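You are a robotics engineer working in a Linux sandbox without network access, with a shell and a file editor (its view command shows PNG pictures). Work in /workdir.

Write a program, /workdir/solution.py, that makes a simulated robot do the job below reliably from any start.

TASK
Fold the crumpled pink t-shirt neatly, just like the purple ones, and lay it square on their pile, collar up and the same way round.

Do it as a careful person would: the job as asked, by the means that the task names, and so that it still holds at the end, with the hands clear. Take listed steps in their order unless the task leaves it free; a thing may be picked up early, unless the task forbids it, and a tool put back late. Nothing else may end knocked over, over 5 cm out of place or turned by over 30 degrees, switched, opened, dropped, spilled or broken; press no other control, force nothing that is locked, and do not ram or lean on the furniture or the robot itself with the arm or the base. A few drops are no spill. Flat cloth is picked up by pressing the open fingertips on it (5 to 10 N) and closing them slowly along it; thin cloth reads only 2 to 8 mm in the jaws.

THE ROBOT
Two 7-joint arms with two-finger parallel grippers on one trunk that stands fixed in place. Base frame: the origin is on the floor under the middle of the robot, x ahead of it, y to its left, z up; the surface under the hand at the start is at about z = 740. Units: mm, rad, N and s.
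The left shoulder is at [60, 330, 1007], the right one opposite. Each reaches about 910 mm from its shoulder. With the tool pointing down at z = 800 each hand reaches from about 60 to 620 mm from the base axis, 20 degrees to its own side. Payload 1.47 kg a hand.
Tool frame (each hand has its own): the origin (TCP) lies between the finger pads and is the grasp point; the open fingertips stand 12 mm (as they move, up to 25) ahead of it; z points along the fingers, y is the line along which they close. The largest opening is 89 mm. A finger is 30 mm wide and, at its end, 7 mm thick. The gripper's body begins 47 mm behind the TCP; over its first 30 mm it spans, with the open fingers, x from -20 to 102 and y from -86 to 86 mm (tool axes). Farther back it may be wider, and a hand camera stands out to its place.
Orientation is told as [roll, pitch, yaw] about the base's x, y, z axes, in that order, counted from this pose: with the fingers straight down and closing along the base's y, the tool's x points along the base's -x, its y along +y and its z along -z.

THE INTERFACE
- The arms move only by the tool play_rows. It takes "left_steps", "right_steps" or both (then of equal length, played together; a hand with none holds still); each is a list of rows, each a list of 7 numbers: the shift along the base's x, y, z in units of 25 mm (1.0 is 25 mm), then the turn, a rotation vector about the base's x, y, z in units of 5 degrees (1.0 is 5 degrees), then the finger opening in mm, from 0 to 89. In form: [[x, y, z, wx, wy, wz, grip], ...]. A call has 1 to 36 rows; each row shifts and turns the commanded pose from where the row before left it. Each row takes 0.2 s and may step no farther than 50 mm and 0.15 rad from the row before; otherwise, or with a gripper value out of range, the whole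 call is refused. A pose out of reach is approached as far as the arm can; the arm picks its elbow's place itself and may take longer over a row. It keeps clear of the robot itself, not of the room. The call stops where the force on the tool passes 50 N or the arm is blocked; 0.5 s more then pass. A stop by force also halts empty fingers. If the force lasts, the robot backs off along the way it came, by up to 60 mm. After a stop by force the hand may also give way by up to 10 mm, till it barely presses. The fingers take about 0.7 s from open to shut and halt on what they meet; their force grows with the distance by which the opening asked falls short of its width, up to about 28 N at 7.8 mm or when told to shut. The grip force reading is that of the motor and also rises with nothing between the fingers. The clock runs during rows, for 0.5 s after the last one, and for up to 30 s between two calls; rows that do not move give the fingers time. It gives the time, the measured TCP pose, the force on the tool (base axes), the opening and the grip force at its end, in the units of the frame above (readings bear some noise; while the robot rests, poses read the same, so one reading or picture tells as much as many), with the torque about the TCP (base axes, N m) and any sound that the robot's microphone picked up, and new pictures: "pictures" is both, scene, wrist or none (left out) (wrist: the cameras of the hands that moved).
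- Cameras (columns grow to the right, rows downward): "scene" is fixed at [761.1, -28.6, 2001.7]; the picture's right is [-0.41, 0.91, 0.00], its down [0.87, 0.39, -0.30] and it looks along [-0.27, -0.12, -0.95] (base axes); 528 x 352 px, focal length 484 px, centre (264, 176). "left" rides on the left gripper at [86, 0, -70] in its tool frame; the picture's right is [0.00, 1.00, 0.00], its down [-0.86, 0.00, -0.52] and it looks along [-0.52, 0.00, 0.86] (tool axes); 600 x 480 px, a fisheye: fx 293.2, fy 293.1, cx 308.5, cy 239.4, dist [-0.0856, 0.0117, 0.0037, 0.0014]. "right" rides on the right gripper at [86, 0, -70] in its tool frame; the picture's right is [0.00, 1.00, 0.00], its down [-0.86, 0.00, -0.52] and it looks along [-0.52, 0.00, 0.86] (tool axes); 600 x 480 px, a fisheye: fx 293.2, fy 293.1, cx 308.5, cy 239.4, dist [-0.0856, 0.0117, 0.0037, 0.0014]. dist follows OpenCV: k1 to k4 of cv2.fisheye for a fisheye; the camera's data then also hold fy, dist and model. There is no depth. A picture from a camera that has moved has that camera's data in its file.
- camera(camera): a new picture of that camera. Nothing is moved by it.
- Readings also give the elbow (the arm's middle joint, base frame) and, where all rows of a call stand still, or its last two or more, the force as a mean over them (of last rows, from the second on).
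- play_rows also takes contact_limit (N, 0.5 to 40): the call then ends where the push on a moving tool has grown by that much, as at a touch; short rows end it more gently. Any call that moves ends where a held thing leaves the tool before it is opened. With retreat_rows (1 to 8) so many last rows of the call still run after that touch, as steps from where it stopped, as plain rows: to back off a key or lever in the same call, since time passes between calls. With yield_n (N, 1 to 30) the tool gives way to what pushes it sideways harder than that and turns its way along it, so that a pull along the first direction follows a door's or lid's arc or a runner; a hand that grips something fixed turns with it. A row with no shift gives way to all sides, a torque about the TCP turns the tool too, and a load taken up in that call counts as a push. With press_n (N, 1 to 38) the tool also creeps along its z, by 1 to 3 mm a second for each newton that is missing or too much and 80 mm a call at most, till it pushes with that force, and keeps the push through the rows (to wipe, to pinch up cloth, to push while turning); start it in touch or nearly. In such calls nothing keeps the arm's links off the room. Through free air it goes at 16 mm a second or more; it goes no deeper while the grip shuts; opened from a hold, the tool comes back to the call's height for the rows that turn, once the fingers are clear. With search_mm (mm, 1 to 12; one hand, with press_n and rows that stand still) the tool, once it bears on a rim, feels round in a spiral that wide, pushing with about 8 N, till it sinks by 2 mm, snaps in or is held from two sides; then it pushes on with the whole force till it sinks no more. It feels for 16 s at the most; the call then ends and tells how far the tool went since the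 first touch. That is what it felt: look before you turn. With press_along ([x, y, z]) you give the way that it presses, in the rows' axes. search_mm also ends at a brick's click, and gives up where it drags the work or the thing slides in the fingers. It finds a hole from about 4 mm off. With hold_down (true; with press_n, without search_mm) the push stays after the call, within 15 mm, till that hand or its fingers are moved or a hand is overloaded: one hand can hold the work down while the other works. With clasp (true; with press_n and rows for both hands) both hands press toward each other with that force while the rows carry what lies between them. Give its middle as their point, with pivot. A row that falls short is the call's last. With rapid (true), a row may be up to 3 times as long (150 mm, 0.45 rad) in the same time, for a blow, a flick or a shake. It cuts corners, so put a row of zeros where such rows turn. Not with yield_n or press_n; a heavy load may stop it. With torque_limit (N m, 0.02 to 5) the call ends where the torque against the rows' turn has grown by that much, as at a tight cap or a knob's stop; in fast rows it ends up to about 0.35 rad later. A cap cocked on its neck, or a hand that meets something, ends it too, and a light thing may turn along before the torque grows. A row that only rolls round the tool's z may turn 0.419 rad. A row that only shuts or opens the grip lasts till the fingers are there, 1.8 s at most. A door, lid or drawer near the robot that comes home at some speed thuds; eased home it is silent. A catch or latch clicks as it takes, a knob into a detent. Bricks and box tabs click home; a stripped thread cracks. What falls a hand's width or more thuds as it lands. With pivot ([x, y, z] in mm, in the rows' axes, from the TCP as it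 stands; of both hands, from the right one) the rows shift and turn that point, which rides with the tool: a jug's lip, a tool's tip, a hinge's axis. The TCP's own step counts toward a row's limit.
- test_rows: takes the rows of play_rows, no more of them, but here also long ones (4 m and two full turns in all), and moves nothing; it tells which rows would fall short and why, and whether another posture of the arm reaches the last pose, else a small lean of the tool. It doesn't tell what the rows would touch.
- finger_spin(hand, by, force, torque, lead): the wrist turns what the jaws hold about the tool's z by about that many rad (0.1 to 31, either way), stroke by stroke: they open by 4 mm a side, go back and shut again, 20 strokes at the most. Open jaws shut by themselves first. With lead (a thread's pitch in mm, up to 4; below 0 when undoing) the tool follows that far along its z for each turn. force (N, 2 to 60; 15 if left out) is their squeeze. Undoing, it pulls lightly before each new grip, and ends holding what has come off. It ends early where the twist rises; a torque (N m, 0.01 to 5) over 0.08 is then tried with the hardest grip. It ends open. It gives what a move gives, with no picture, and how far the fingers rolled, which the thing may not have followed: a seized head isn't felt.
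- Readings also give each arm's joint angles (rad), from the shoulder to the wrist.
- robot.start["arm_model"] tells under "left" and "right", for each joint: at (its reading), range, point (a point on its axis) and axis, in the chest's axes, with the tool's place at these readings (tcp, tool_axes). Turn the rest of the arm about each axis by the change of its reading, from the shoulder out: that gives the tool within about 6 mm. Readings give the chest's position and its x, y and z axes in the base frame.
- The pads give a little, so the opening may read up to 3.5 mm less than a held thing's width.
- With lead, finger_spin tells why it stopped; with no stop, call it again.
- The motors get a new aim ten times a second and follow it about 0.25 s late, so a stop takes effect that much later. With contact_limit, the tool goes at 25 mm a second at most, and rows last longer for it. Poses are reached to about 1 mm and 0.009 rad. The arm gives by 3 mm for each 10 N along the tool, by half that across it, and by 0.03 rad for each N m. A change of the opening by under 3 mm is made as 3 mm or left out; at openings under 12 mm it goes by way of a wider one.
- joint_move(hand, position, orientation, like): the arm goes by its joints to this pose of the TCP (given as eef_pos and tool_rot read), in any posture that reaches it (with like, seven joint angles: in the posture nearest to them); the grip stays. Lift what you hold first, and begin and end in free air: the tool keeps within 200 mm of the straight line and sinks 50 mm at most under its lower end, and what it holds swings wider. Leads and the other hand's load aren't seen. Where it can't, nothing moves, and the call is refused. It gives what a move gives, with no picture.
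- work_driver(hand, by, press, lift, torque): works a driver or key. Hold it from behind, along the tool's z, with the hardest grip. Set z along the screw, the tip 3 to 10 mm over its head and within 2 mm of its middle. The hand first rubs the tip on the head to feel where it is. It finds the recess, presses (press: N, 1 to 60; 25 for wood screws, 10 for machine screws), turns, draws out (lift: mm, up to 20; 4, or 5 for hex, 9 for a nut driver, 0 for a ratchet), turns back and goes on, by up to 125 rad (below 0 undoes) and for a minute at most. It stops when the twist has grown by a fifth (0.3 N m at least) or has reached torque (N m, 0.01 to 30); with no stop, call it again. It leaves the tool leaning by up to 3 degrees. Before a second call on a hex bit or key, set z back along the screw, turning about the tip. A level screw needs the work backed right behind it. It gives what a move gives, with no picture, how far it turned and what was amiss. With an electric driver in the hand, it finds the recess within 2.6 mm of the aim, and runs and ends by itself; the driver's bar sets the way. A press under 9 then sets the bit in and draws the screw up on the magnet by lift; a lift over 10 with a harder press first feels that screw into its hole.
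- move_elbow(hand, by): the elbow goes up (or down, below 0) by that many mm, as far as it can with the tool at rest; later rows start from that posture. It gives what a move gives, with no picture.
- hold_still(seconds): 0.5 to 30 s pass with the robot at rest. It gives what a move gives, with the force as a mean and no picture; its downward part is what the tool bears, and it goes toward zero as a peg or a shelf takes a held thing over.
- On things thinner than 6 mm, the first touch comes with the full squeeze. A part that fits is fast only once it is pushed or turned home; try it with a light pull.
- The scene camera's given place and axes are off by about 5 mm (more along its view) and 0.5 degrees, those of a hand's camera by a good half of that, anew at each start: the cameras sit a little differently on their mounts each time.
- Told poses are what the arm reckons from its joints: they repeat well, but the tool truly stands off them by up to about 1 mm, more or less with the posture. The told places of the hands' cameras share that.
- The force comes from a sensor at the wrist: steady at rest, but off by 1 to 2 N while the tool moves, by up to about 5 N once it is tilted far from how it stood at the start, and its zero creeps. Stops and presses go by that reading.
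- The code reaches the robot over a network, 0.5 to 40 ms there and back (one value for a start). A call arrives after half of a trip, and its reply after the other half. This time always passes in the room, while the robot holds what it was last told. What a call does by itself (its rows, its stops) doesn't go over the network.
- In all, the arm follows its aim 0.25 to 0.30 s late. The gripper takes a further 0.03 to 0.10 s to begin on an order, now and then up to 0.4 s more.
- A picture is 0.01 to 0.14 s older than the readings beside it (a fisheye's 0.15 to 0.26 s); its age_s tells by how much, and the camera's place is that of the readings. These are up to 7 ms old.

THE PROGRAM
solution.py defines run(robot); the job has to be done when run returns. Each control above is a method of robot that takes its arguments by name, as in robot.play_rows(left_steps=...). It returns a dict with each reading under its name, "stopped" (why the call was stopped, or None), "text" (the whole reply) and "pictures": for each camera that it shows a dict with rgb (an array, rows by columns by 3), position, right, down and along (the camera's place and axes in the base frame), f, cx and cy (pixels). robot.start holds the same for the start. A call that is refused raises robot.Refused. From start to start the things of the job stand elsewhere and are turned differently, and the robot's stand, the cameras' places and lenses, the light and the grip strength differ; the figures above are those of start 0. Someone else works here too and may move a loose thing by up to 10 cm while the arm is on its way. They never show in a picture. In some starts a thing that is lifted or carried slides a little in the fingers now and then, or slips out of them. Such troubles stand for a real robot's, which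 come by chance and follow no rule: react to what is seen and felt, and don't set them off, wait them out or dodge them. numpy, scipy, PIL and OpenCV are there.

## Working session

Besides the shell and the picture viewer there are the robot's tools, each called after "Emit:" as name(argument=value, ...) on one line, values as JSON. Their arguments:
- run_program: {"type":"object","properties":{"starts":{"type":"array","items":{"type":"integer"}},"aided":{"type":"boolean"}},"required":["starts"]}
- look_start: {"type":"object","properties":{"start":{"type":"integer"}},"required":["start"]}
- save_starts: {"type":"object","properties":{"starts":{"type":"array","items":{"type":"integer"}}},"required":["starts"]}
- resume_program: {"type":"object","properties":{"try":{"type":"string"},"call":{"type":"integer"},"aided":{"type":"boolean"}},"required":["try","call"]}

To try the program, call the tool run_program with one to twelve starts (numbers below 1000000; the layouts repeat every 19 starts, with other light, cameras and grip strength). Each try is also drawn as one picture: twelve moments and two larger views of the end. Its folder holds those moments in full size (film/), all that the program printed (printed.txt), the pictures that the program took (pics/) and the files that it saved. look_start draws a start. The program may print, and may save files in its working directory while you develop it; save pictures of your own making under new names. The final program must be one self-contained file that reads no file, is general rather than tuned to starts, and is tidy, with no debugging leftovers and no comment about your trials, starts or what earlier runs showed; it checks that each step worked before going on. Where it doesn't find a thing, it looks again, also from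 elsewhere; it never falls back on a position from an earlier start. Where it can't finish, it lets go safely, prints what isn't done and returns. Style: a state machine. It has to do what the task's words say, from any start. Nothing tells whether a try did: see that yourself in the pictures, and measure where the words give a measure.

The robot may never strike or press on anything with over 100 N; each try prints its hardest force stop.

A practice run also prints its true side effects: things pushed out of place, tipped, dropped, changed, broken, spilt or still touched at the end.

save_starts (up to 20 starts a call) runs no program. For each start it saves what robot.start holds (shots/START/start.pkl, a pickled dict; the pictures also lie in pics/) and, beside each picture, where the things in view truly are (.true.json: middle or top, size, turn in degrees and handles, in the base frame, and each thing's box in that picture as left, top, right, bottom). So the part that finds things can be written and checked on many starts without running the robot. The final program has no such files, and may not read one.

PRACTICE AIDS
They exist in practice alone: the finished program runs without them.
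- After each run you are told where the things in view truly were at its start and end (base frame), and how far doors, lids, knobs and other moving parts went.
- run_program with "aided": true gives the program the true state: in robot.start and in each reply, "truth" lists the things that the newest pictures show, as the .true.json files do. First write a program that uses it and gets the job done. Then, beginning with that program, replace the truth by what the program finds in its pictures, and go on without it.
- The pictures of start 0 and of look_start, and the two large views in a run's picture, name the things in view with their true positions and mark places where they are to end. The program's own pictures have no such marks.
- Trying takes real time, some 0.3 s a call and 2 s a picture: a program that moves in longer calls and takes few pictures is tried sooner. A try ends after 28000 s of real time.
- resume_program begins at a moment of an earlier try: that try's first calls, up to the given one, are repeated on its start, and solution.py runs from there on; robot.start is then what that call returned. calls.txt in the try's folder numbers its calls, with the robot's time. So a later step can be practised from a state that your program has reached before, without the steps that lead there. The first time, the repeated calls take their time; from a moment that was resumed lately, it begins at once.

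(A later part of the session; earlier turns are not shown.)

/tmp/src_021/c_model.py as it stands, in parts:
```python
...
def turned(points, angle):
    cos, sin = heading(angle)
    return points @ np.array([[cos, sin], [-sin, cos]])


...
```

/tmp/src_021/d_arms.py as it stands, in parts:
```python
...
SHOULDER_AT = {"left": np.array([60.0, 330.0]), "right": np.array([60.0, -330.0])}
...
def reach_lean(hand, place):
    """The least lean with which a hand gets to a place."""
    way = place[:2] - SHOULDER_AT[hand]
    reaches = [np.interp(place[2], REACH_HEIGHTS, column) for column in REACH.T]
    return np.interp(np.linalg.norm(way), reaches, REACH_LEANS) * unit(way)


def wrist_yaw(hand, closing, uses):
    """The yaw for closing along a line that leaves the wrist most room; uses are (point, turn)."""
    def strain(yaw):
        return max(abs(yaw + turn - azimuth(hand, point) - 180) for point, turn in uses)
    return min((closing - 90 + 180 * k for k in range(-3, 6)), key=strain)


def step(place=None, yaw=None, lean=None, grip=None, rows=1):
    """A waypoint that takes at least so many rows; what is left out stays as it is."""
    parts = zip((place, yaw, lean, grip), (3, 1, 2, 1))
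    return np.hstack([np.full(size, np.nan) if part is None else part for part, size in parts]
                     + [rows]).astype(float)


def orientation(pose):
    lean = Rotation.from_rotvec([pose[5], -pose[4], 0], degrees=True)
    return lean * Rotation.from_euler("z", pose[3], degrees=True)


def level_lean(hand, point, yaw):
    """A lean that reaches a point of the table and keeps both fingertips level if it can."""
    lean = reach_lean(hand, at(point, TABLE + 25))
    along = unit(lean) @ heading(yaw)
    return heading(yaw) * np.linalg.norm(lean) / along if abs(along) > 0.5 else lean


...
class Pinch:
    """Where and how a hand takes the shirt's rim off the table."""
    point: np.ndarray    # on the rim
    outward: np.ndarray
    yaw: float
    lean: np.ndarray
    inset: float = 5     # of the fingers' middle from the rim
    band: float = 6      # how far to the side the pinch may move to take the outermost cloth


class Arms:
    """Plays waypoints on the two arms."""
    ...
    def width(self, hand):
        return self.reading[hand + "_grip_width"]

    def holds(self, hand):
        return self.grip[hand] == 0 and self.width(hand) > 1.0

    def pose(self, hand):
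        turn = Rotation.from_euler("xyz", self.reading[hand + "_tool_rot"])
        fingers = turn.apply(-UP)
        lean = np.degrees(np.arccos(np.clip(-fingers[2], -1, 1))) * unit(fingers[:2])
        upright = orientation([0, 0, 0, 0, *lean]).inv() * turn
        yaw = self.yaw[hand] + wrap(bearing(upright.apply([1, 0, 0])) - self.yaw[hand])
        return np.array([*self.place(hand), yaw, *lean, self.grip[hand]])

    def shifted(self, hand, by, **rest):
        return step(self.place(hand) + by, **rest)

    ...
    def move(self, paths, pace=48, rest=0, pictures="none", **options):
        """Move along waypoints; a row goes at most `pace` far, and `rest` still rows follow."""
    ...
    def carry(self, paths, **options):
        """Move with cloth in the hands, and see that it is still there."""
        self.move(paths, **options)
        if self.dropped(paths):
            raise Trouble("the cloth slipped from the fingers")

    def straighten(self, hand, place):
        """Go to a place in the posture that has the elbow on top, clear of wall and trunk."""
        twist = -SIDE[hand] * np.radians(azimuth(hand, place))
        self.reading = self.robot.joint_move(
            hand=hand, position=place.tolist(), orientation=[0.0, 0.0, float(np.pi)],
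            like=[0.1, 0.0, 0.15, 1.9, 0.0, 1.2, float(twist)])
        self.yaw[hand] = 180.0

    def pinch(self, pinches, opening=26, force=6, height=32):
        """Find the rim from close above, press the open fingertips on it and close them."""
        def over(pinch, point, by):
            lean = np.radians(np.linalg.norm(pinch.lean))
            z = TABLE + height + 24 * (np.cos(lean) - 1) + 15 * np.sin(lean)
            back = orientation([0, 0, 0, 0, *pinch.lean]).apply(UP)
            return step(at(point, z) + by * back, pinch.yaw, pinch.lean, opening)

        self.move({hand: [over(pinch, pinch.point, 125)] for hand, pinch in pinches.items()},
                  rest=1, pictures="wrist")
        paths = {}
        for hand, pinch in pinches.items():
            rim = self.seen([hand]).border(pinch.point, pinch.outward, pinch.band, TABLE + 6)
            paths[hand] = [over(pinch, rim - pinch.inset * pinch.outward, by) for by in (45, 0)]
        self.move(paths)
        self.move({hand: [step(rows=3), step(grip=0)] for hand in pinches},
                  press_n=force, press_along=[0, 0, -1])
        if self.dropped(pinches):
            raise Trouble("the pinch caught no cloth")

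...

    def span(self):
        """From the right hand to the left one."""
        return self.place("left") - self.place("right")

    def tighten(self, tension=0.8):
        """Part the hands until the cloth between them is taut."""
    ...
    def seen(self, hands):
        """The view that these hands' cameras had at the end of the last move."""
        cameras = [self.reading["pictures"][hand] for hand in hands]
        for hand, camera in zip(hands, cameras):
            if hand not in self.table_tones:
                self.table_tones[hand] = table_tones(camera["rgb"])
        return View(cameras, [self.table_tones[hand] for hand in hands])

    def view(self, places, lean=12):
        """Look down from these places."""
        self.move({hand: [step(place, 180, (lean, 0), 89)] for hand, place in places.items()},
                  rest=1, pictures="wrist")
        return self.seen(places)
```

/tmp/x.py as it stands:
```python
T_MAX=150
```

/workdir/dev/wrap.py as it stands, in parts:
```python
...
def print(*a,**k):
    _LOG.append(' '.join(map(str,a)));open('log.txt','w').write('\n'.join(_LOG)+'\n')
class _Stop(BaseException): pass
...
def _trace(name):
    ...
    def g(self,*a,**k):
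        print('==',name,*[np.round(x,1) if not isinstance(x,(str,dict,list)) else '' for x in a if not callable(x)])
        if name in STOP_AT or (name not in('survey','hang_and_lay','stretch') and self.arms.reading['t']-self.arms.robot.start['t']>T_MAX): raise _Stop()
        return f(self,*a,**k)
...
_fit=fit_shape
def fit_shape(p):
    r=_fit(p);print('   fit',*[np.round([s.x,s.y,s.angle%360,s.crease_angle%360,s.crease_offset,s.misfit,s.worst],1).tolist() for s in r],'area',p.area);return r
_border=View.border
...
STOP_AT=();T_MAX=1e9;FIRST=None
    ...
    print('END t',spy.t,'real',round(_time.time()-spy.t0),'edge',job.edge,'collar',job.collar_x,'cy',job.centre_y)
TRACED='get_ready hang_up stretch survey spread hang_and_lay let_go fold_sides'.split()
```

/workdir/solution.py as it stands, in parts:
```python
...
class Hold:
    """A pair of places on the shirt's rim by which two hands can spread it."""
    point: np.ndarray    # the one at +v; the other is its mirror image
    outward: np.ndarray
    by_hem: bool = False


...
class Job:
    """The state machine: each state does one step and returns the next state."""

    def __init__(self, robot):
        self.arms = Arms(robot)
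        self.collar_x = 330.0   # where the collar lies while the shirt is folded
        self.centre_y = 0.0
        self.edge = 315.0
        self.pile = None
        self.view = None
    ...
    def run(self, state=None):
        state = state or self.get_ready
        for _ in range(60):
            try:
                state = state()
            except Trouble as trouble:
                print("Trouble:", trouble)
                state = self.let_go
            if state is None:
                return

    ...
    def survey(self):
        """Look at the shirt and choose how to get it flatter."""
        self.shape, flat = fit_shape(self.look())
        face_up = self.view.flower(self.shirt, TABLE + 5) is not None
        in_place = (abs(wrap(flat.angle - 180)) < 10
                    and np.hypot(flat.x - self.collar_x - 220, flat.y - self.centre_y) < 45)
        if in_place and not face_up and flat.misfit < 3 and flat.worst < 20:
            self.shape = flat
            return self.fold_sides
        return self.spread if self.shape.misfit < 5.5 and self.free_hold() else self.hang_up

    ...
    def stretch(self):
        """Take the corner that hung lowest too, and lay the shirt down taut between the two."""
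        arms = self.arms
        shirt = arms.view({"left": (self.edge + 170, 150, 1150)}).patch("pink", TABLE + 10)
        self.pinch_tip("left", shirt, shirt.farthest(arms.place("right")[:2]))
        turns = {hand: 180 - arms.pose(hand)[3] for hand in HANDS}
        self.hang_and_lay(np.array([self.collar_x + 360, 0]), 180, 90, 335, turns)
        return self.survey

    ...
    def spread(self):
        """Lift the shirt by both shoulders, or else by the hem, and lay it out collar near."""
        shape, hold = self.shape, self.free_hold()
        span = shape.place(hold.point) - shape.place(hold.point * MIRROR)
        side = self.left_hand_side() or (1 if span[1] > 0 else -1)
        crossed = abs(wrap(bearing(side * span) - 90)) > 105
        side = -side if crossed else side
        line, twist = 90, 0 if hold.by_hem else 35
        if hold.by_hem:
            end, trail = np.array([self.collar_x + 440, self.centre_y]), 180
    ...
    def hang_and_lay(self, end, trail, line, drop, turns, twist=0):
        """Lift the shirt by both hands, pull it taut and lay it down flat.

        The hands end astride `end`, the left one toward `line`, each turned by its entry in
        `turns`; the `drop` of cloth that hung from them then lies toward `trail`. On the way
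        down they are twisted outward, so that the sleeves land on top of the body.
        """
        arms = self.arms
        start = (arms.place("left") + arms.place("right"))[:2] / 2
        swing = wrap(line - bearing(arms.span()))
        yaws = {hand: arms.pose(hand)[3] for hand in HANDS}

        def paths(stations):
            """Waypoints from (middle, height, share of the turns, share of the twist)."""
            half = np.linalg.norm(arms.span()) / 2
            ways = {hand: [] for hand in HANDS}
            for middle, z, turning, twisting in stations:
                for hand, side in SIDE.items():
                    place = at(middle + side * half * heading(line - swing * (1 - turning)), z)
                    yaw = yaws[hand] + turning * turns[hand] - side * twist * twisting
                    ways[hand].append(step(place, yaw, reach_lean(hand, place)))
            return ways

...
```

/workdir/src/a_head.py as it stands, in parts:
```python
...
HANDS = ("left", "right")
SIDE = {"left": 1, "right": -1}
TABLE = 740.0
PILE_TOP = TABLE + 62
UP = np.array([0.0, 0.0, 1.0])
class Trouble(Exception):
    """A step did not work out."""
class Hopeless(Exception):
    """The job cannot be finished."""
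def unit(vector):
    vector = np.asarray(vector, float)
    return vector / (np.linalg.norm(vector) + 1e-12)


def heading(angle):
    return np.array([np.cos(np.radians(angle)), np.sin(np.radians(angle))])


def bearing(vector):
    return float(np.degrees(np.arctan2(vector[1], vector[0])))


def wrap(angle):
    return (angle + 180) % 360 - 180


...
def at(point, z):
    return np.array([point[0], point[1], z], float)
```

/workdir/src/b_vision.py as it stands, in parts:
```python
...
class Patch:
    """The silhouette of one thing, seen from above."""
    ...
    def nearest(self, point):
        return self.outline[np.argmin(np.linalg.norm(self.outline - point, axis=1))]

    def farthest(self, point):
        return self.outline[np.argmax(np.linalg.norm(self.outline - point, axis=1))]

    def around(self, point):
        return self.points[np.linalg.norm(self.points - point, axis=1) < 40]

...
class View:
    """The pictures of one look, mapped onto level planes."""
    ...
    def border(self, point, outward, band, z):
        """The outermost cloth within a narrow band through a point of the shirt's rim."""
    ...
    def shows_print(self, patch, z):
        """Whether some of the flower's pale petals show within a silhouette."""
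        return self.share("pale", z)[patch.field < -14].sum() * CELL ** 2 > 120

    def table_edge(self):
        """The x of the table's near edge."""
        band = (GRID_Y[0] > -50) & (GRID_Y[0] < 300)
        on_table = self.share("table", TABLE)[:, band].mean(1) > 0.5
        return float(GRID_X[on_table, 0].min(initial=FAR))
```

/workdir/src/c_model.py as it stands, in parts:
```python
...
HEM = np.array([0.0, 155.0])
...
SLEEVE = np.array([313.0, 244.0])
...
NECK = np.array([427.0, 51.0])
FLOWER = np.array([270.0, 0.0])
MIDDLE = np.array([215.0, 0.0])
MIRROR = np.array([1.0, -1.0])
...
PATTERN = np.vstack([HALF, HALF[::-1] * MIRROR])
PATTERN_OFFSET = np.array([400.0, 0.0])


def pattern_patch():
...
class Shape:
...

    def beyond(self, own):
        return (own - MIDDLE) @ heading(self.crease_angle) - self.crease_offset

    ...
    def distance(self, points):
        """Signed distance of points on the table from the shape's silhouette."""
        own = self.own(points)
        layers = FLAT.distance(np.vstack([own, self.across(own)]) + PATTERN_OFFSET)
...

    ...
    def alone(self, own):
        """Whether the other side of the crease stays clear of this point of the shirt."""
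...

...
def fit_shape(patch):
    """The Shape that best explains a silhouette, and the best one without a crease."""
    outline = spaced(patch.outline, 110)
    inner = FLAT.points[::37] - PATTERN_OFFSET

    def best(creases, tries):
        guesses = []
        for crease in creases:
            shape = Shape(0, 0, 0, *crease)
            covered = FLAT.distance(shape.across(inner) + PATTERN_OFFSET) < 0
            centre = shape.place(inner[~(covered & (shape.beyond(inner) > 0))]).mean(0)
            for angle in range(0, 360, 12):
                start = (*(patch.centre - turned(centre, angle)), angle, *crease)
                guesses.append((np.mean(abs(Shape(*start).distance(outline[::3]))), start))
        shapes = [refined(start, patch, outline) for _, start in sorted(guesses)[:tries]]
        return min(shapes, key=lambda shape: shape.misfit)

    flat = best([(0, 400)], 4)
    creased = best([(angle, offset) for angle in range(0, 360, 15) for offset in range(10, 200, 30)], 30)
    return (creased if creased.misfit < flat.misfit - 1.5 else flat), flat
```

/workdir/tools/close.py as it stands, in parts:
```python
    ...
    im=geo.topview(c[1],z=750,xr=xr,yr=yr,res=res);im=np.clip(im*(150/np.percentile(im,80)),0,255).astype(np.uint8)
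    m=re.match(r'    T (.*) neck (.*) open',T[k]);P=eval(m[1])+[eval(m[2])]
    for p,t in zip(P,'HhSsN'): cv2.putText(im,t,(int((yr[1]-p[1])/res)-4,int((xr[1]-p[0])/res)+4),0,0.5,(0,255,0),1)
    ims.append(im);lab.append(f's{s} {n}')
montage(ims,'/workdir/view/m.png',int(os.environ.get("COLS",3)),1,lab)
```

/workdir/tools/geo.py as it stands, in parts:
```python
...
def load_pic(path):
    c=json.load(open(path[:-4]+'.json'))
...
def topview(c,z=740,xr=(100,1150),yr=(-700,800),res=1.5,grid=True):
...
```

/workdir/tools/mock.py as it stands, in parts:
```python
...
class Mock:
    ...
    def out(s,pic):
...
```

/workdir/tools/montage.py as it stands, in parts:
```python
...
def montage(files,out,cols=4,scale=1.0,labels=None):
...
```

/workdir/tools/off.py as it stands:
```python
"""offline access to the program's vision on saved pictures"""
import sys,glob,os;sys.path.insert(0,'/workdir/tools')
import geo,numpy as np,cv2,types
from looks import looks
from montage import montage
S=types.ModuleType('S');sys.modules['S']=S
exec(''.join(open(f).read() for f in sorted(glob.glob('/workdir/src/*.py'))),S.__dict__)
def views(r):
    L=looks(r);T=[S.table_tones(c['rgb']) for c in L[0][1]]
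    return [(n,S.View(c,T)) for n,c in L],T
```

```bash
cd /workdir; python - <<'E'
def sub(path,old,new,cnt=1):
    s=open(path).read();assert s.count(old)>=1,(path,old);open(path,'w').write(s.replace(old,new,cnt))
C,D='src/c_model.py','src/d_arms.py'
sub(C,'''    flat = best([(0, 400)], 4)
    creased = best([(angle, offset) for angle in range(0, 360, 15) for offset in range(10, 200, 30)], 30)
    return (creased if creased.misfit < flat.misfit - 1.5 else flat), flat
''','''    flat = best([(0, NO_CREASE)], 4)
    if flat.body_misfit < 40:
        return flat
    return best([(angle, offset) for angle in range(0, 360, 15) for offset in range(10, 200, 30)], 30)
''')
sub(C,'''    """The Shape that best explains a silhouette, and the best one without a crease."""''','''    """The Shape that explains a silhouette best, without a crease if that will do."""''')
sub(C,'''PATTERN_OFFSET = np.array([400.0, 0.0])
''','''PATTERN_OFFSET = np.array([400.0, 0.0])
NO_CREASE = 400
''')
sub(C,'''    def beyond(self, own):''','''    @property
    def flat(self):
        return self.crease_offset > NO_CREASE - 100

    def beyond(self, own):''')
sub(D,'''    inset: float = 5     # of the fingers' middle from the rim
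    band: float = 6      # how far to the side the pinch may move to take the outermost cloth
''','''    inset: float = 8     # of the fingers' middle from the rim
    opening: float = 28
    band: float = 6      # how far to the side the pinch may move to take the outermost cloth
    level: float = TABLE + 4  # the height of the cloth's top
    force: float = 6
    thickness: float = 1.8    # the least that a sound hold reads in the jaws
''')
s=open(D).read()
i=s.index('    def pinch(');j=s.index('    def span(')
s=s[:i]+'''    def pinch(self, pinches):
        """Take hold of the cloth; a hand that gets too little of it takes a deeper bite."""
        for _ in range(3):
            self.close_on(pinches)
            pinches = {hand: replace(pinch, inset=pinch.inset + 6, opening=pinch.opening + 10,
                                     force=min(10, pinch.force + 2))
                       for hand, pinch in pinches.items() if self.width(hand) < pinch.thickness}
            if not pinches:
                return
            self.release(pinches)
        raise Trouble("the pinch caught no cloth")

    def close_on(self, pinches):
        """Find the rim from close above, press the open fingertips on it and close them."""
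        def over(pinch, point, by):
            lean = np.radians(np.linalg.norm(pinch.lean))
            z = pinch.level + 4 + 24 * np.cos(lean) + 15 * np.sin(lean)
            back = orientation([0, 0, 0, 0, *pinch.lean]).apply(UP)
            return step(at(point, z) + by * back, pinch.yaw, pinch.lean, pinch.opening)

        self.move({hand: [over(pinch, pinch.point, 125)] for hand, pinch in pinches.items()},
                  rest=1, pictures="wrist")
        paths = {}
        for hand, pinch in pinches.items():
            rim = self.seen([hand]).border(pinch.point, pinch.outward, pinch.band, pinch.level + 2)
            paths[hand] = [over(pinch, rim - pinch.inset * pinch.outward, by) for by in (45, 0)]
        self.move(paths)
        self.move({hand: [step(rows=3), step(grip=0)] for hand in pinches},
                  press_n=max(pinch.force for pinch in pinches.values()), press_along=[0, 0, -1])

    def release(self, hands, opening=24):
        self.move({hand: [self.shifted(hand, 4 * UP, grip=opening, rows=2),
                          self.shifted(hand, 7 * UP),
                          self.shifted(hand, 117 * UP, rows=3)] for hand in hands})

'''+s[j:]
s=s.replace('''    def straighten(self, hand, place):
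        """Go to a place in the posture that has the elbow on top, clear of wall and trunk."""
        twist''','''    def twisted(self, hand):
        """Whether the upper arm has wound itself away from its usual posture."""
        return abs(self.reading[hand + "_joint angles"][2]) > 0.55

    def straighten(self, hand, place):
        """Go to a place in the posture that has the elbow on top, clear of wall and trunk."""
        twist''')
s=s.replace('''    def view(self, places, lean=12):
        """Look down from these places."""
        self.move({hand: [step(place, 180, (lean, 0), 89)] for hand, place in places.items()},
                  rest=1, pictures="wrist")
        return self.seen(places)
''','''    def view(self, places, lean=12):
        """Look down from these places."""
        self.move({hand: [step(place, 180, (lean, 0), 89)] for hand, place in places.items()},
                  rest=1, pictures="wrist")
        return self.seen(places)
''')
open(D,'w').write(s)
E
cat > src/e_job.py <<'E'
# ---------------------------------------------------------------- the job

FOLDED_WIDTH, FOLDED_LENGTH = 186.0, 229.0
PACKAGE_TOP = PILE_TOP + 30
FOLD_ARC = ((0.22, 0.3), (0.58, 0.55), (0.85, 0.33))  # shares of a fold's travel: along, up


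@dataclass
class Hold:
    """A pair of places on the shirt's rim by which two hands can spread it."""
    point: np.ndarray    # the one at +v; the other is its mirror image
    outward: np.ndarray
    by_hem: bool = False


HOLDS = (Hold(np.array([367.0, 165.0]), unit([0.85, 0.53])),
         Hold(np.array([394.0, 120.0]), unit([0.9, 0.43])),
         Hold(HEM, unit([-1, 1]), by_hem=True))


class Job:
    """The state machine: each state does one step and returns the next state."""

    def __init__(self, robot):
        self.arms = Arms(robot)
        self.edge = 315.0       # of the table
        self.collar_x = 330.0   # where the collar lies while the shirt is folded
        self.centre_y = 0.0
        self.home = None        # where the pile belongs
        self.dock = None        # where both hands reach it
        self.pile = None        # where it stands now
        self.pile_moved = False
        self.laid = False
        self.view = self.shirt = self.shape = None
        self.face_up = False
        self.spreads = 0        # by the shoulders, since the shirt last hung by a corner
        self.released = []      # where the hands last left the shirt

    def run(self, state=None):
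        state = state or self.get_ready
        for _ in range(80):
            try:
                state = state()
            except (Trouble, self.arms.robot.Refused) as trouble:
                print("Trouble:", trouble)
                state = self.let_go
            if state is None:
                return

    # ------------------------------------------------------------ looking

    def station(self, hand, aside=140, ahead=165):
        return np.array([self.collar_x + ahead, self.centre_y + SIDE[hand] * aside, 1220])

    def park(self, hand):
        self.arms.move({hand: [step(self.station(hand, 310, 150), 180, (0, 0))]})

    def search(self, colour, z):
        """Look for a thing over the work place with both hands, then from elsewhere."""
        for ahead, shift, lean in ((165, 0, 12), (260, 0, 35), (200, 220, 20), (220, -100, 20)):
            self.view = self.arms.view(
                {hand: self.station(hand, ahead=ahead) + (0, shift, 0) for hand in HANDS}, lean)
            patch = self.view.patch(colour, z)
            if patch is not None:
                return patch
        raise Hopeless(f"no {colour} t-shirt is in sight")

    def look_at(self, hand, point, colour, z):
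        """The silhouette of a thing, seen by one hand from above where it should be."""
        back, lean = (np.interp(point[0], (650, 850), ends) for ends in ((65, 110), (14, 30)))
        height = np.interp(point[0], (650, 850), (1190, 1100))
        self.view = self.arms.view({hand: (np.clip(point[0] - back, 420, 760), point[1], height)}, lean)
        patch = self.view.patch(colour, z)
        return self.search(colour, z) if patch is None else patch

    def look_at_pile(self):
        self.pile = self.look_at("right", self.pile.centre, "purple", PILE_TOP - 6).box()

    def get_ready(self):
        """Find the table's edge and the pile, and choose where to work."""
        arms = self.arms
        arms.move({"left": [step((480, 200, 1150), 180, (0, 0))]})
        arms.straighten("right", np.array([520.0, -150.0, 1100.0]))
        self.edge = arms.view({hand: self.station(hand, ahead=110) for hand in HANDS}).table_edge()
        view = arms.view({hand: self.station(hand, ahead=260) for hand in HANDS}, 35)
        self.pile = (view.patch("purple", PILE_TOP - 10) or self.search("purple", PILE_TOP - 10)).box()
        self.shirt = view.patch("pink", TABLE + 15) or self.search("pink", TABLE + 15)
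        self.collar_x = max(self.edge + 15, min(330, self.pile_near() - 480))
        self.dock = np.array([610, np.clip(self.pile.centre[1], -235, -185)])
        self.centre_y = self.dock[1] + 232
        return self.hang_up

    def pile_near(self):
        return self.pile.place(-self.pile.length / 2)[0]

    # ------------------------------------------------------------ unfolding

    def survey(self):
        """Look at the shirt and choose how to get it flatter."""
        for hand in HANDS:
            if self.arms.twisted(hand):
                self.arms.move({other: [step(self.station(other, 250) - 100 * UP, 180, (0, 0))]
                                for other in HANDS})
                self.arms.straighten(hand, self.station(hand, 250) - 100 * UP)
        self.shirt = self.search("pink", TABLE + 5)
        self.shape = shape = fit_shape(self.shirt)
        self.face_up = self.view.shows_print(self.shirt, TABLE + 5)
        if not shape.flat and shape.misfit > 5.5:
            self.shape = None
            return self.hang_up
        in_place = (abs(wrap(shape.angle - 180)) < 8
                    and np.hypot(shape.x - self.collar_x - 220, shape.y - self.centre_y) < 40)
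        smooth = (shape.flat and shape.body_misfit < 10 + 1.5 * self.spreads
                  and (shape.sleeve_misfit < 25 or self.spreads > 1))
        if in_place and smooth and not self.face_up:
            return self.fold_right_side
        return self.spread if self.free_hold() else self.hang_up

    def left_hand_side(self):
        """The side (sign of v) that the left hand must hold to lay the shirt face down."""
        return 1 if self.face_up == (self.shape.beyond(FLOWER) < 0) else -1

    def free_hold(self):
        """The first hold that lies open and that the hands can take without crossing."""
        shape, side = self.shape, self.left_hand_side()

        def free(own, tolerance):
            at_crease = abs(shape.beyond(own)) < 25
            shows = abs(self.shirt.distance(shape.place(own))[0]) < (28 if at_crease else tolerance)
            return shows and (at_crease or shape.alone(own))

        collar_near = (all(free(neck, 16) for neck in (NECK, NECK * MIRROR))
                       and abs(wrap(shape.way(NECK * (1, 0), (1, 0)) - 180)) < 90)
        for hold in HOLDS:
            ends = hold.point * (1, side), hold.point * (1, -side)
            span = shape.place(ends[0]) - shape.place(ends[1])
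            if (all(free(end, 28 if hold.by_hem else 20) for end in ends) and (hold.by_hem or collar_near)
                    and np.linalg.norm(span) > 190 and abs(wrap(bearing(span) - 90)) < 75):
                return hold
        return None

    def hang_up(self):
        """Hang the shirt up by a corner and lay it down lengthwise, still holding on."""
        arms = self.arms
        self.spreads = 0
        arms.move({"left": [step((430, 500, 1150), 180, (0, 0))]})
        x, y = self.shirt.centre
        self.shirt = shirt = self.look_at("right", (x, np.clip(y, -310, 150)), "pink", TABLE + 15)
        arms.move({"left": [step((430, 500, 1150), 180, (0, 0))]})
        wanted = [] if self.shape is None else [
            self.shape.place(corner * (1, -self.left_hand_side())) for corner in (SLEEVE, HEM)]

        def unfitness(point):
            """Best is a sharp corner on the open side, or one that belongs in the right hand."""
            far = np.linalg.norm(point - SHOULDER_AT["right"]) > 800
            tried = any(np.linalg.norm(point - place) < 90 for place in self.released)
            right = any(np.linalg.norm(point - place) < 30 for place in wanted)
            return len(shirt.around(point)) - 0.8 * point[1] + 2000 * far + 200 * tried - 800 * right

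        self.pinch_tip("right", shirt, min(shirt.outline[::2], key=unfitness))
        top = np.array([self.edge + 200, 240, 1245])
        end = np.array([self.edge + 200, -290, TABLE + 35])
        yaw = wrist_yaw("right", 90, [(top, 0), (end, 0)])
        lift = at(arms.place("right"), 1050)
        arms.carry({"right": [step(lift, lean=reach_lean("right", lift)),
                              step(top, yaw, reach_lean("right", top))]}, rest=3)
        way = [top + (end - top) * (1, aside, down) for aside, down in ((0.3, 0.36), (0.6, 0.7), (0.9, 1), (1, 1))]
        arms.carry({"right": [step(place, lean=reach_lean("right", place)) for place in way]})
        return self.stretch

    def pinch_tip(self, hand, shirt, tip, level=TABLE + 4):
        outward = shirt.outward(tip)
        yaw = wrist_yaw(hand, bearing(outward), [(tip, 0)])
        self.arms.pinch({hand: Pinch(tip, outward, yaw, level_lean(hand, tip, yaw),
                                     inset=11, opening=30, band=20, level=level)})

    def stretch(self):
        """Take the corner that hung lowest too, and lay the shirt down taut between the two."""
        arms = self.arms
        shirt = arms.view({"left": (self.edge + 170, 150, 1150)}).patch("pink", TABLE + 10)
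        if shirt is None:
            raise Trouble("the shirt does not lie where it was laid")
        self.pinch_tip("left", shirt, shirt.farthest(arms.place("right")[:2]))
        turns = {hand: 180 - arms.pose(hand)[3] for hand in HANDS}
        self.hang_and_lay(np.array([min(700, self.pile_near() - 70), 40]), -1, 305, turns, clearance=60)
        return self.survey

    def spread(self):
        """Lift the shirt by both shoulders, or else by the hem, and lay it out collar near."""
        shape, hold, side = self.shape, self.free_hold(), self.left_hand_side()
        if hold.by_hem:
            end_x, trail, drop, twist = self.collar_x + 440, -1, NECK[0], 0
        else:
            end_x, trail, drop, twist = self.collar_x + 437 - hold.point[0], 1, hold.point[0], 35
            self.spreads += 1
        end = np.array([end_x, self.centre_y])
        span = shape.place(hold.point * (1, side)) - shape.place(hold.point * (1, -side))
        pinches, turns = {}, {}
        for hand in HANDS:
            mirror = np.array([1, side * SIDE[hand]])
            own, along_rim = hold.point * mirror, turned(hold.outward, 90) * mirror
            point = self.shirt.nearest(shape.place(own))
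            outward = self.shirt.outward(point)
            laid = 180 + bearing(turned(hold.outward, 90) * (1, -SIDE[hand]))
            at_crease = abs(shape.beyond(own)) < 25
            turns[hand] = wrap(90 - bearing(span) if at_crease else laid - shape.way(own, along_rim))
            goal = end + (0, SIDE[hand] * hold.point[1])
            uses = [(point, 0), (goal, turns[hand]),
                    (goal + (350 * trail, 0), turns[hand] - SIDE[hand] * twist)]
            yaw = wrist_yaw(hand, bearing(outward), uses)
            pinches[hand] = Pinch(point, outward, yaw, level_lean(hand, point, yaw),
                                  inset=10 if hold.by_hem else 7)
        self.arms.pinch(pinches)
        self.hang_and_lay(end, trail, drop, turns, twist)
        return self.survey

    def hang_and_lay(self, end, trail, drop, turns, twist=0, clearance=30):
        """Lift the shirt by both hands, pull it taut and lay it down flat.

        The hands end astride `end`, each turned by its entry in `turns`; the `drop` of cloth
        that hung from them then lies beyond them (`trail` 1) or on their near side (-1). On
        the way down they are twisted outward, so that the sleeves land on top of the body.
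        """
        arms = self.arms
        start = (arms.place("left") + arms.place("right"))[:2] / 2
        swing = wrap(90 - bearing(arms.span()))
        yaws = {hand: arms.pose(hand)[3] for hand in HANDS}

        def paths(stations, slack=0):
            """Waypoints from (middle, height, share of the turns, share of the twist)."""
            half = np.linalg.norm(arms.span()) / 2 - slack
            ways = {hand: [] for hand in HANDS}
            for middle, z, turning, twisting in stations:
                for hand, side in SIDE.items():
                    place = at(middle + side * half * heading(90 - swing * (1 - turning)), z)
                    yaw = yaws[hand] + turning * turns[hand] - side * twist * twisting
                    ways[hand].append(step(place, yaw, reach_lean(hand, place)))
            return ways

        top, high, low = end + ((drop + 15) * trail, 0), TABLE + drop + clearance, TABLE + 32
        rest = np.array([np.clip(top[0], 450, 560), end[1]])
        rise = [(start + (rest - start) * share, TABLE + 70 + (high - TABLE - 70) * share, share, share)
                for share in (0, 0.25, 0.5, 0.75, 1)]
        arms.carry(paths(rise, slack=5), rest=2)
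        arms.tighten()
        arms.carry(paths([(top, high, 1, 1)]), pace=40, rest=2)
        descent = ((0.11, 0.11, 1), (0.36, 0.38, 1), (0.63, 0.68, 1), (0.9, 0.96, 0), (1, 1, 0))
        arms.carry(paths([(top + (end - top) * far, high + (low - high) * down, 1, twisting)
                          for far, down, twisting in descent]), pace=40)
        self.released = [arms.place(hand)[:2] for hand in HANDS]
        arms.release(HANDS)

    # ------------------------------------------------------------ folding

    def fold_over(self, hands, travel, above):
        """Carry what the hands hold over an arc and let go a little above the table."""
        arms = self.arms
        size = np.linalg.norm(travel)
        arc = [at(travel * along, size * up) for along, up in FOLD_ARC] + [at(travel, above)]
        arms.carry({hand: [arms.shifted(hand, by) for by in arc] for hand in hands}, pace=35)
        arms.release(hands, opening=22)

    def fold_side(self, hand):
        """Fold one side in: the sleeve, the hem's corner, and then whatever still sticks out."""
        shape, side = self.shape, -SIDE[hand]
        outward = heading(shape.angle + 90 * side)
        middle = shape.place(MIDDLE)
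        for part in ("sleeve", "hem", "rest", "rest", "none"):
            u, v = (shape.own(self.shirt.outline) * (1, side)).T
            if abs(u.max() - NECK[0]) > 30 or abs(u.min()) > 30:
                raise Trouble("the shirt has shifted")
            if v.max() < FOLDED_WIDTH / 2 + 24:
                return
            if part == "none":
                raise Trouble("a side does not stay folded")
            appeal = {"sleeve": np.where(u > 230, v + 0.35 * u, 0), "hem": v - 3 * abs(u - 25), "rest": v}
            point = self.shirt.outline[np.argmax(appeal[part])]
            lean = level_lean(hand, point, shape.angle) + (6, 0)
            self.arms.pinch({hand: Pinch(point, outward, 180 + wrap(shape.angle - 180), lean, opening=26,
                                         inset=10 if part == "sleeve" else 7,
                                         band=20 if part == "sleeve" else 6)})
            beyond = (self.arms.place(hand)[:2] - middle) @ outward - FOLDED_WIDTH / 2
            self.fold_over([hand], -outward * max(2 * beyond - 14, 30), 20 if part == "sleeve" else 12)
            self.shirt = self.look_at(hand, middle, "pink", TABLE + 10)

    def fold_right_side(self):
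        self.park("left")
        self.fold_side("right")
        return self.fold_left_side

    def fold_left_side(self):
        self.park("right")
        self.fold_side("left")
        return self.fold_in_half

    def end_pinches(self, box, end, margin, lean, **rest):
        """Pinches for both hands at the far (`end` 1) or near (-1) end of the folded shirt."""
        along, across = heading(box.angle), heading(box.angle + 90)
        inner = box.place(end * (box.length / 2 - 45))
        pinches = {}
        for hand, side in SIDE.items():
            start = self.shirt.rim(inner, side * across) - side * margin * across
            pinches[hand] = Pinch(self.shirt.rim(start, end * along), end * along, 180 + box.angle + 90 * side,
                                  turned(lean * np.array([1, -side]), box.angle), **rest)
        return pinches

    def fold_in_half(self):
        """Fold the hem up to the collar."""
        arms, strip = self.arms, self.shirt.box()
        if strip.length < 400 or strip.width > FOLDED_WIDTH + 36:
            raise Trouble("the sides are not folded neatly")
        arms.move({hand: [step(self.station(hand, 200, 300) - 200 * UP, 180 + 90 * side, (0, 0))]
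                   for hand, side in SIDE.items()})
        arms.pinch(self.end_pinches(strip, 1, 26, (8, 19), inset=9))
        held = strip.own((arms.place("left") + arms.place("right"))[:2] / 2)[0] + strip.length / 2
        self.fold_over(HANDS, -heading(strip.angle) * 2 * (held - 9 - FOLDED_LENGTH), 24)
        self.shirt = self.search("pink", TABLE + 20)
        if not self.is_package(self.shirt):
            raise Trouble("the shirt is not folded neatly")
        return self.draw_pile

    @staticmethod
    def is_package(shirt):
        box = shirt.box()
        return (abs(box.length - FOLDED_LENGTH) < 25 and abs(box.width - FOLDED_WIDTH) < 30
                and abs(box.angle) < 15 and shirt.area > 0.85 * box.length * box.width)

    # ------------------------------------------------------------ stacking

    def draw_pile(self):
        """Press on the pile's top and draw it to where both hands reach it."""
        arms = self.arms
        self.park("left")
        for _ in range(3):
            self.look_at_pile()
            pile = self.pile
            self.home = self.home if self.pile_moved else pile
            way = self.dock - pile.centre
            if np.linalg.norm(way) < 30 and abs(pile.angle) < 8:
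                return self.lay_on_pile
            start, lean = pile.place(-50), np.interp(pile.centre[0], (600, 850), (40, 55))
            end = self.dock - (50, 0)
            yaw = 180 + pile.angle
            arms.move({"right": [step(at(start - (60, 0), PILE_TOP + 120), yaw, (lean, 0), 70),
                                 step(at(start, PILE_TOP + 45)), step(at(start, PILE_TOP + 28))]})
            self.pile_moved = True
            z = PILE_TOP + 28
            arms.move({"right": [step(rows=5), step(at(start + 8 * unit(way), z), rows=2),
                                 step(at(start + way / 4, z), rows=6), step(at(end, z), 180, (42, 0))]},
                      pace=16, press_n=9, press_along=[0, 0, -1])
            arms.move({"right": [arms.shifted("right", 60 * UP)]})
        raise Trouble("the pile does not come along")

    def lay_on_pile(self):
        """Take the package by its collar end, turn it over and lay it on the pile."""
        arms, pile = self.arms, self.pile
        self.shirt = self.search("pink", TABLE + 15)
        if not self.is_package(self.shirt):
            raise Trouble("the package has come apart")
        package = self.shirt.box()
        arms.move({hand: [step(self.station(hand, 170, 100) - 200 * UP, 180 + 90 * side, (0, 0))]
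                   for hand, side in SIDE.items()})
        arms.pinch(self.end_pinches(package, -1, 24, (0, 15), inset=24, opening=54, force=9,
                                    level=TABLE + 10, thickness=4))
        held = {hand: package.own(arms.place(hand)[:2]) for hand in HANDS}

        def paths(box, stations, leans):
            return {hand: [step(at(box.place(along, held[hand][1]), z), 180 + box.angle + 90 * side, leans[hand])
                           for along, z in stations] for hand, side in SIDE.items()}

        start, near, far = held["left"][0], -FOLDED_LENGTH / 2, FOLDED_LENGTH / 2
        peel = paths(package, [(start + 25, 815), (start + 130, 920), (start + 165, 1000), (start + 130, 1045)],
                     {"left": (0, -15), "right": (0, 15)})
        leans = {"left": (10, -24), "right": (0, 12)}
        over = paths(pile, [(near + 5, 1045)], leans)
        arms.carry({hand: peel[hand] + over[hand] for hand in HANDS}, pace=30, rest=3)
        arms.carry(paths(pile, [(near + 5, 1005), (near + 40, 965), (near + 120, 890), (far - 45, 848)], leans),
                   pace=25)
        arms.release(HANDS, opening=36)
        return self.check_stack

    def check_stack(self):
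        """See that the package lies square on the pile, flower up."""
        self.park("left")
        self.shirt = self.look_at("right", self.pile.centre, "pink", PACKAGE_TOP)
        package = self.shirt.box()
        self.laid = (self.view.shows_print(self.shirt, PACKAGE_TOP)
                     and self.pile.distance(self.shirt.outline).max() < 30)
        print("package", package, "pile", self.pile, self.laid)
        return self.return_pile if self.laid else self.take_off

    def take_off(self):
        """Get the shirt away from the pile, to begin afresh."""
        arms = self.arms
        self.park("right")
        shirt = self.look_at("left", self.dock + (-40, 130), "pink", PILE_TOP)
        if shirt.outline[:, 1].min() < self.dock[1] + FOLDED_WIDTH / 2 + 15:
            tip = shirt.outline[np.argmax(shirt.outline[:, 1])]
            on_pile = self.pile.distance(tip) < 25
            if not on_pile:
                shirt = self.view.patch("pink", TABLE + 10) or shirt
                tip = shirt.outline[np.argmax(shirt.outline[:, 1])]
            self.pinch_tip("left", shirt, tip, PILE_TOP + 8 if on_pile else TABLE + 4)
            place = np.array([self.edge + 200, self.centre_y + 130])
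            arms.carry({"left": [step(at(arms.place("left"), 1000)), step(at(place, 1250), lean=(10, 0)),
                                 step(at(place, TABLE + 100), lean=(0, 0))]})
            arms.release(["left"], opening=50)
            return self.take_off
        return self.return_pile

    def return_pile(self):
        """Push the pile back to where it stood, with the open fingers on its near side."""
        arms, home = self.arms, self.home
        self.park("left")
        for _ in range(3):
            if self.laid:
                self.pile = replace(self.pile, centre=self.look_at(
                    "right", self.pile.centre, "pink", PACKAGE_TOP).box().centre)
            else:
                self.look_at_pile()
            pile, behind = self.pile, -FOLDED_LENGTH / 2 - 19
            if pile.centre[0] > home.centre[0] - 25:
                break
            start, z = pile.place(behind - 22), TABLE + 25
            arms.move({"right": [step(at(start + (15, 0), 930), 180 + pile.angle, (15, 0), 89),
                                 step(at(start, 830), lean=(25, 0)), step(at(start, z))]})
            arms.move({"right": [step(at(pile.place(behind + 15), z), rows=4),
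                                 step(at(home.place(behind - 3), z), 180 + home.angle, (28, 0))]}, pace=18)
            arms.move({"right": [arms.shifted("right", (-45, 0, 5)), arms.shifted("right", (-60, 0, 150))]})
            self.pile = home
        self.pile_moved = np.linalg.norm(self.pile.centre - home.centre) > 45
        if self.laid:
            return self.finish
        self.pile_moved = False
        return self.survey

    def finish(self):
        self.park("right")
        if self.pile_moved:
            print("Not done: the pile is not back in its place.")

    def let_go(self):
        """Put down what the hands hold, and go on from how things now lie."""
        arms = self.arms
        holding = [hand for hand in HANDS if arms.holds(hand)]
        if holding:
            arms.move({hand: [step(at(arms.place(hand), min(arms.place(hand)[2], 900)))] for hand in holding})
        arms.move({hand: [step(grip=50, rows=3), step(at(arms.place(hand), 1000))] for hand in HANDS})
        self.released = []
        if self.pile is None:
            return self.get_ready
        if self.laid:
            return self.return_pile
        return self.take_off if self.pile_moved else self.survey


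def run(robot):
    Job(robot).run()
E
python - <<'E'
s=open('/workdir/dev/wrap.py').read()
s=s.replace("""r=_fit(p);print('   fit',*[np.round([s.x,s.y,s.angle%360,s.crease_angle%360,s.crease_offset,s.misfit,s.worst],1).tolist() for s in r],'area',p.area);return r""",
"""s=_fit(p);print('   fit',np.round([s.x,s.y,s.angle%360,s.crease_angle%360,s.crease_offset,s.misfit,s.body_misfit,s.sleeve_misfit],1).tolist(),'area',p.area);return s
_box=Patch.box
def _bx(self):
    b=_box(self);print('   box',np.round(b.centre,1),b.angle,round(b.length),round(b.width),'fill',round(self.area/b.length/b.width,2));return b
Patch.box=_bx""")
s=s.replace("TRACED='get_ready hang_up stretch survey spread hang_and_lay let_go fold_sides'.split()","TRACED='get_ready hang_up stretch survey spread hang_and_lay let_go fold_right_side fold_left_side fold_in_half draw_pile lay_on_pile check_stack take_off return_pile finish'.split()")
s=s.replace("""        if name in STOP_AT or (name not in('survey','hang_and_lay','stretch') and self.arms.reading['t']-self.arms.robot.start['t']>T_MAX): raise _Stop()""",
"""        if name in STOP_AT or (name in('hang_up','spread','let_go','take_off') and self.arms.reading['t']-self.arms.robot.start['t']>T_MAX): raise _Stop()
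        if name=='let_go':
            self.n_let_go=getattr(self,'n_let_go',0)+1
            if self.n_let_go>4: raise _Stop()""")
open('/workdir/dev/wrap.py','w').write(s)
E
cat tools/mock.py
```

```text
"""Kinematics-free mock with a drawn shirt: catches plain errors only."""
import sys,os,pickle,copy; sys.path.insert(0,'/workdir/tools')
import numpy as np, geo, cv2
from scipy.spatial.transform import Rotation as Rot
class Refused(Exception): pass
CAM=geo.load_pic('/workdir/runs/012_start2/pics/069_left.png')
UV=np.dstack(np.meshgrid(np.arange(600),np.arange(480)))
RAYS=geo.ray({**CAM,'right':[1,0,0],'down':[0,1,0],'along':[0,0,1]},UV)
class Mock:
    Refused=Refused
    def __init__(s,scenes):
        s.start=pickle.load(open('/workdir/shots/2/start.pkl','rb'));s.r={k:v for k,v in s.start.items() if k not in('pictures','truth')};s.scenes=list(scenes);s.r['text']='';s.r['stopped']=None
    def pic(s,h):
        R=Rot.from_euler('xyz',s.r[h+'_tool_rot']).as_matrix()@np.diag([-1.,1,-1]);c=dict(CAM)
        A=np.array([[0,1,0],[-0.857,0,-0.515],[-0.515,0,0.857]])@R.T;c['right'],c['down'],c['along']=A;c['position']=np.array(s.r[h+'_eef_pos'])+R@[86,0,-70]
        d=RAYS@A;im=np.zeros((480,600,3),np.uint8)
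        def plane(z): return (c['position']+d*((z-c['position'][2])/np.minimum(d[...,2],-1e-3))[...,None])[...,:2]
        P=plane(742);im[:]=(150,150,150);im[P[...,0]<315]=(150,90,40)
        for poly,z,col in s.scenes[0]:
            M=np.zeros((1400,1400),np.uint8)
            for q in poly: cv2.fillPoly(M,[np.round(np.array(q)[:,::-1]+(700,0)).astype(np.int32)],1)
            P=plane(z).astype(np.float32);im[cv2.remap(M,P[...,1]+700,P[...,0],0)>0]=col
        c['rgb']=im;return c
    def out(s,pic):
        r=copy.deepcopy(s.r);r['pictures']={h:s.pic(h) for h in('left','right')} if pic!='none' else {}
        return r
    def play_rows(s,pictures='none',**kw):
        n=None;opened=False
        for h in('left','right'):
            rows=kw.get(h+'_steps')
            if rows is None: continue
            assert 1<=len(rows)<=36 and n in(None,len(rows));n=len(rows)
            for r in rows:
                assert all(type(v) is float and np.isfinite(v) for v in r),r
                k=3 if kw.get('rapid') else 1
                assert np.linalg.norm(r[:3])*25<=50*k and np.radians(np.linalg.norm(r[3:6])*5)<=0.15*k,r
                s.r[h+'_eef_pos']=(np.array(s.r[h+'_eef_pos'])+25*np.array(r[:3])).tolist()
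                s.r[h+'_tool_rot']=(Rot.from_rotvec(np.array(r[3:6])*5,degrees=True)*Rot.from_euler('xyz',s.r[h+'_tool_rot'])).as_euler('xyz').tolist()
                opened|=s.r[h+'_grip_width']==5 and r[6]>5;s.r[h+'_grip_width']=max(r[6],5.0)
        if opened and len(s.scenes)>1: s.scenes.pop(0)
        d=np.subtract(s.r['left_eef_pos'],s.r['right_eef_pos']);d/=np.linalg.norm(d)
        s.r['t']+=0.2*n+0.5;s.r['right_contact_force']=d.round(1).tolist();s.r['left_contact_force']=(-d).round(1).tolist()
        return s.out(pictures)
    def joint_move(s,hand,position,orientation,like):
        s.r[hand+'_eef_pos']=position;s.r[hand+'_tool_rot']=orientation;s.r['t']+=2
        return s.out('none')
    def test_rows(s,**kw): return {'text':'every row is in reach','stopped':None}
os.chdir('/tmp');ns={};exec(open('/workdir/solution.py').read(),ns)
PINK=(170,116,139);PURPLE=(105,90,133);YELLOW=(190,140,70)
def box(x0,x1,y0,y1): return [(x0,y0),(x1,y0),(x1,y1),(x0,y1)]
def pile(x=941,y=-194): return [([box(x-110,x+110,y-90,y+90)],802,PURPLE),([box(x-52,x-32,y-10,y+10)],802,YELLOW)]
def shirt(*a,flower=False):
    s=ns['Shape'](*a);O=ns['FLAT'].outline-ns['PATTERN_OFFSET'];b=s.beyond(O)>0
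    f=s.place(ns['FLOWER'])
    return [([s.place(O[k]) for k in(b,~b) if k.any()],744,PINK)]+[([box(f[0]-10,f[0]+10,f[1]-10,f[1]+10)],745,YELLOW)]*flower
def go(scenes):
    ns['run'](Mock(scenes));print(open('/tmp/log.txt').read())
if __name__=='__main__':
    go([pile()+x for x in([([[(450,-280),(600,-200),(560,150),(480,100)]],744,PINK)],shirt(590,0,180,0,98),shirt(550,20,180,0,400,flower=True),shirt(585,120,265,0,400),shirt(550,48,180,0,400))])
```

```bash
cd /workdir; python - <<'E'
import sys,re;sys.path.insert(0,'/workdir/tools')
from off import *
ims=[];lab=[]
for s in [0,1,2,3,4,5,6,7,8,9,10,16]:
    r=f'/workdir/runs/021_start{s}';V,T=views(r)
    f=[f for f in sorted(glob.glob(r+'/pics/*_right.png')) if not os.path.exists(f.replace('right','left'))][0]
    c=geo.load_pic(f);p=S.View([c],T[1:]).patch('pink',755)
    x,y=p.centre;xr=(x-150,x+150);yr=(y-170,y+170)
    im=geo.topview(c,z=755,xr=xr,yr=yr,res=0.9,grid=False);im=np.clip(im*(170/np.percentile(im,80)),0,255).astype(np.uint8)
    px=lambda q:(int((yr[1]-q[1])/0.9),int((xr[1]-q[0])/0.9))
    for k,col in ((0,(0,0,255)),(0.8,(0,255,0)),(2,(255,0,0))):
        t=min(p.outline[::2],key=lambda q:len(p.around(q))-k*q[1]);cv2.circle(im,px(t),int(6+4*k),col,2)
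    l=[l for l in open(r+'/log.txt') if l.startswith('    T')][0];m=re.match(r'    T (.*) neck (.*) open',l)
    for q,t in zip(eval(m[1])+[eval(m[2])],'HhSsN'): cv2.putText(im,t,px(q),0,0.5,(0,255,255),1)
    ims.append(im);lab.append(f's{s}')
montage(ims,'view/m.png',4,1,lab)
E
```

```text
(no output)
```

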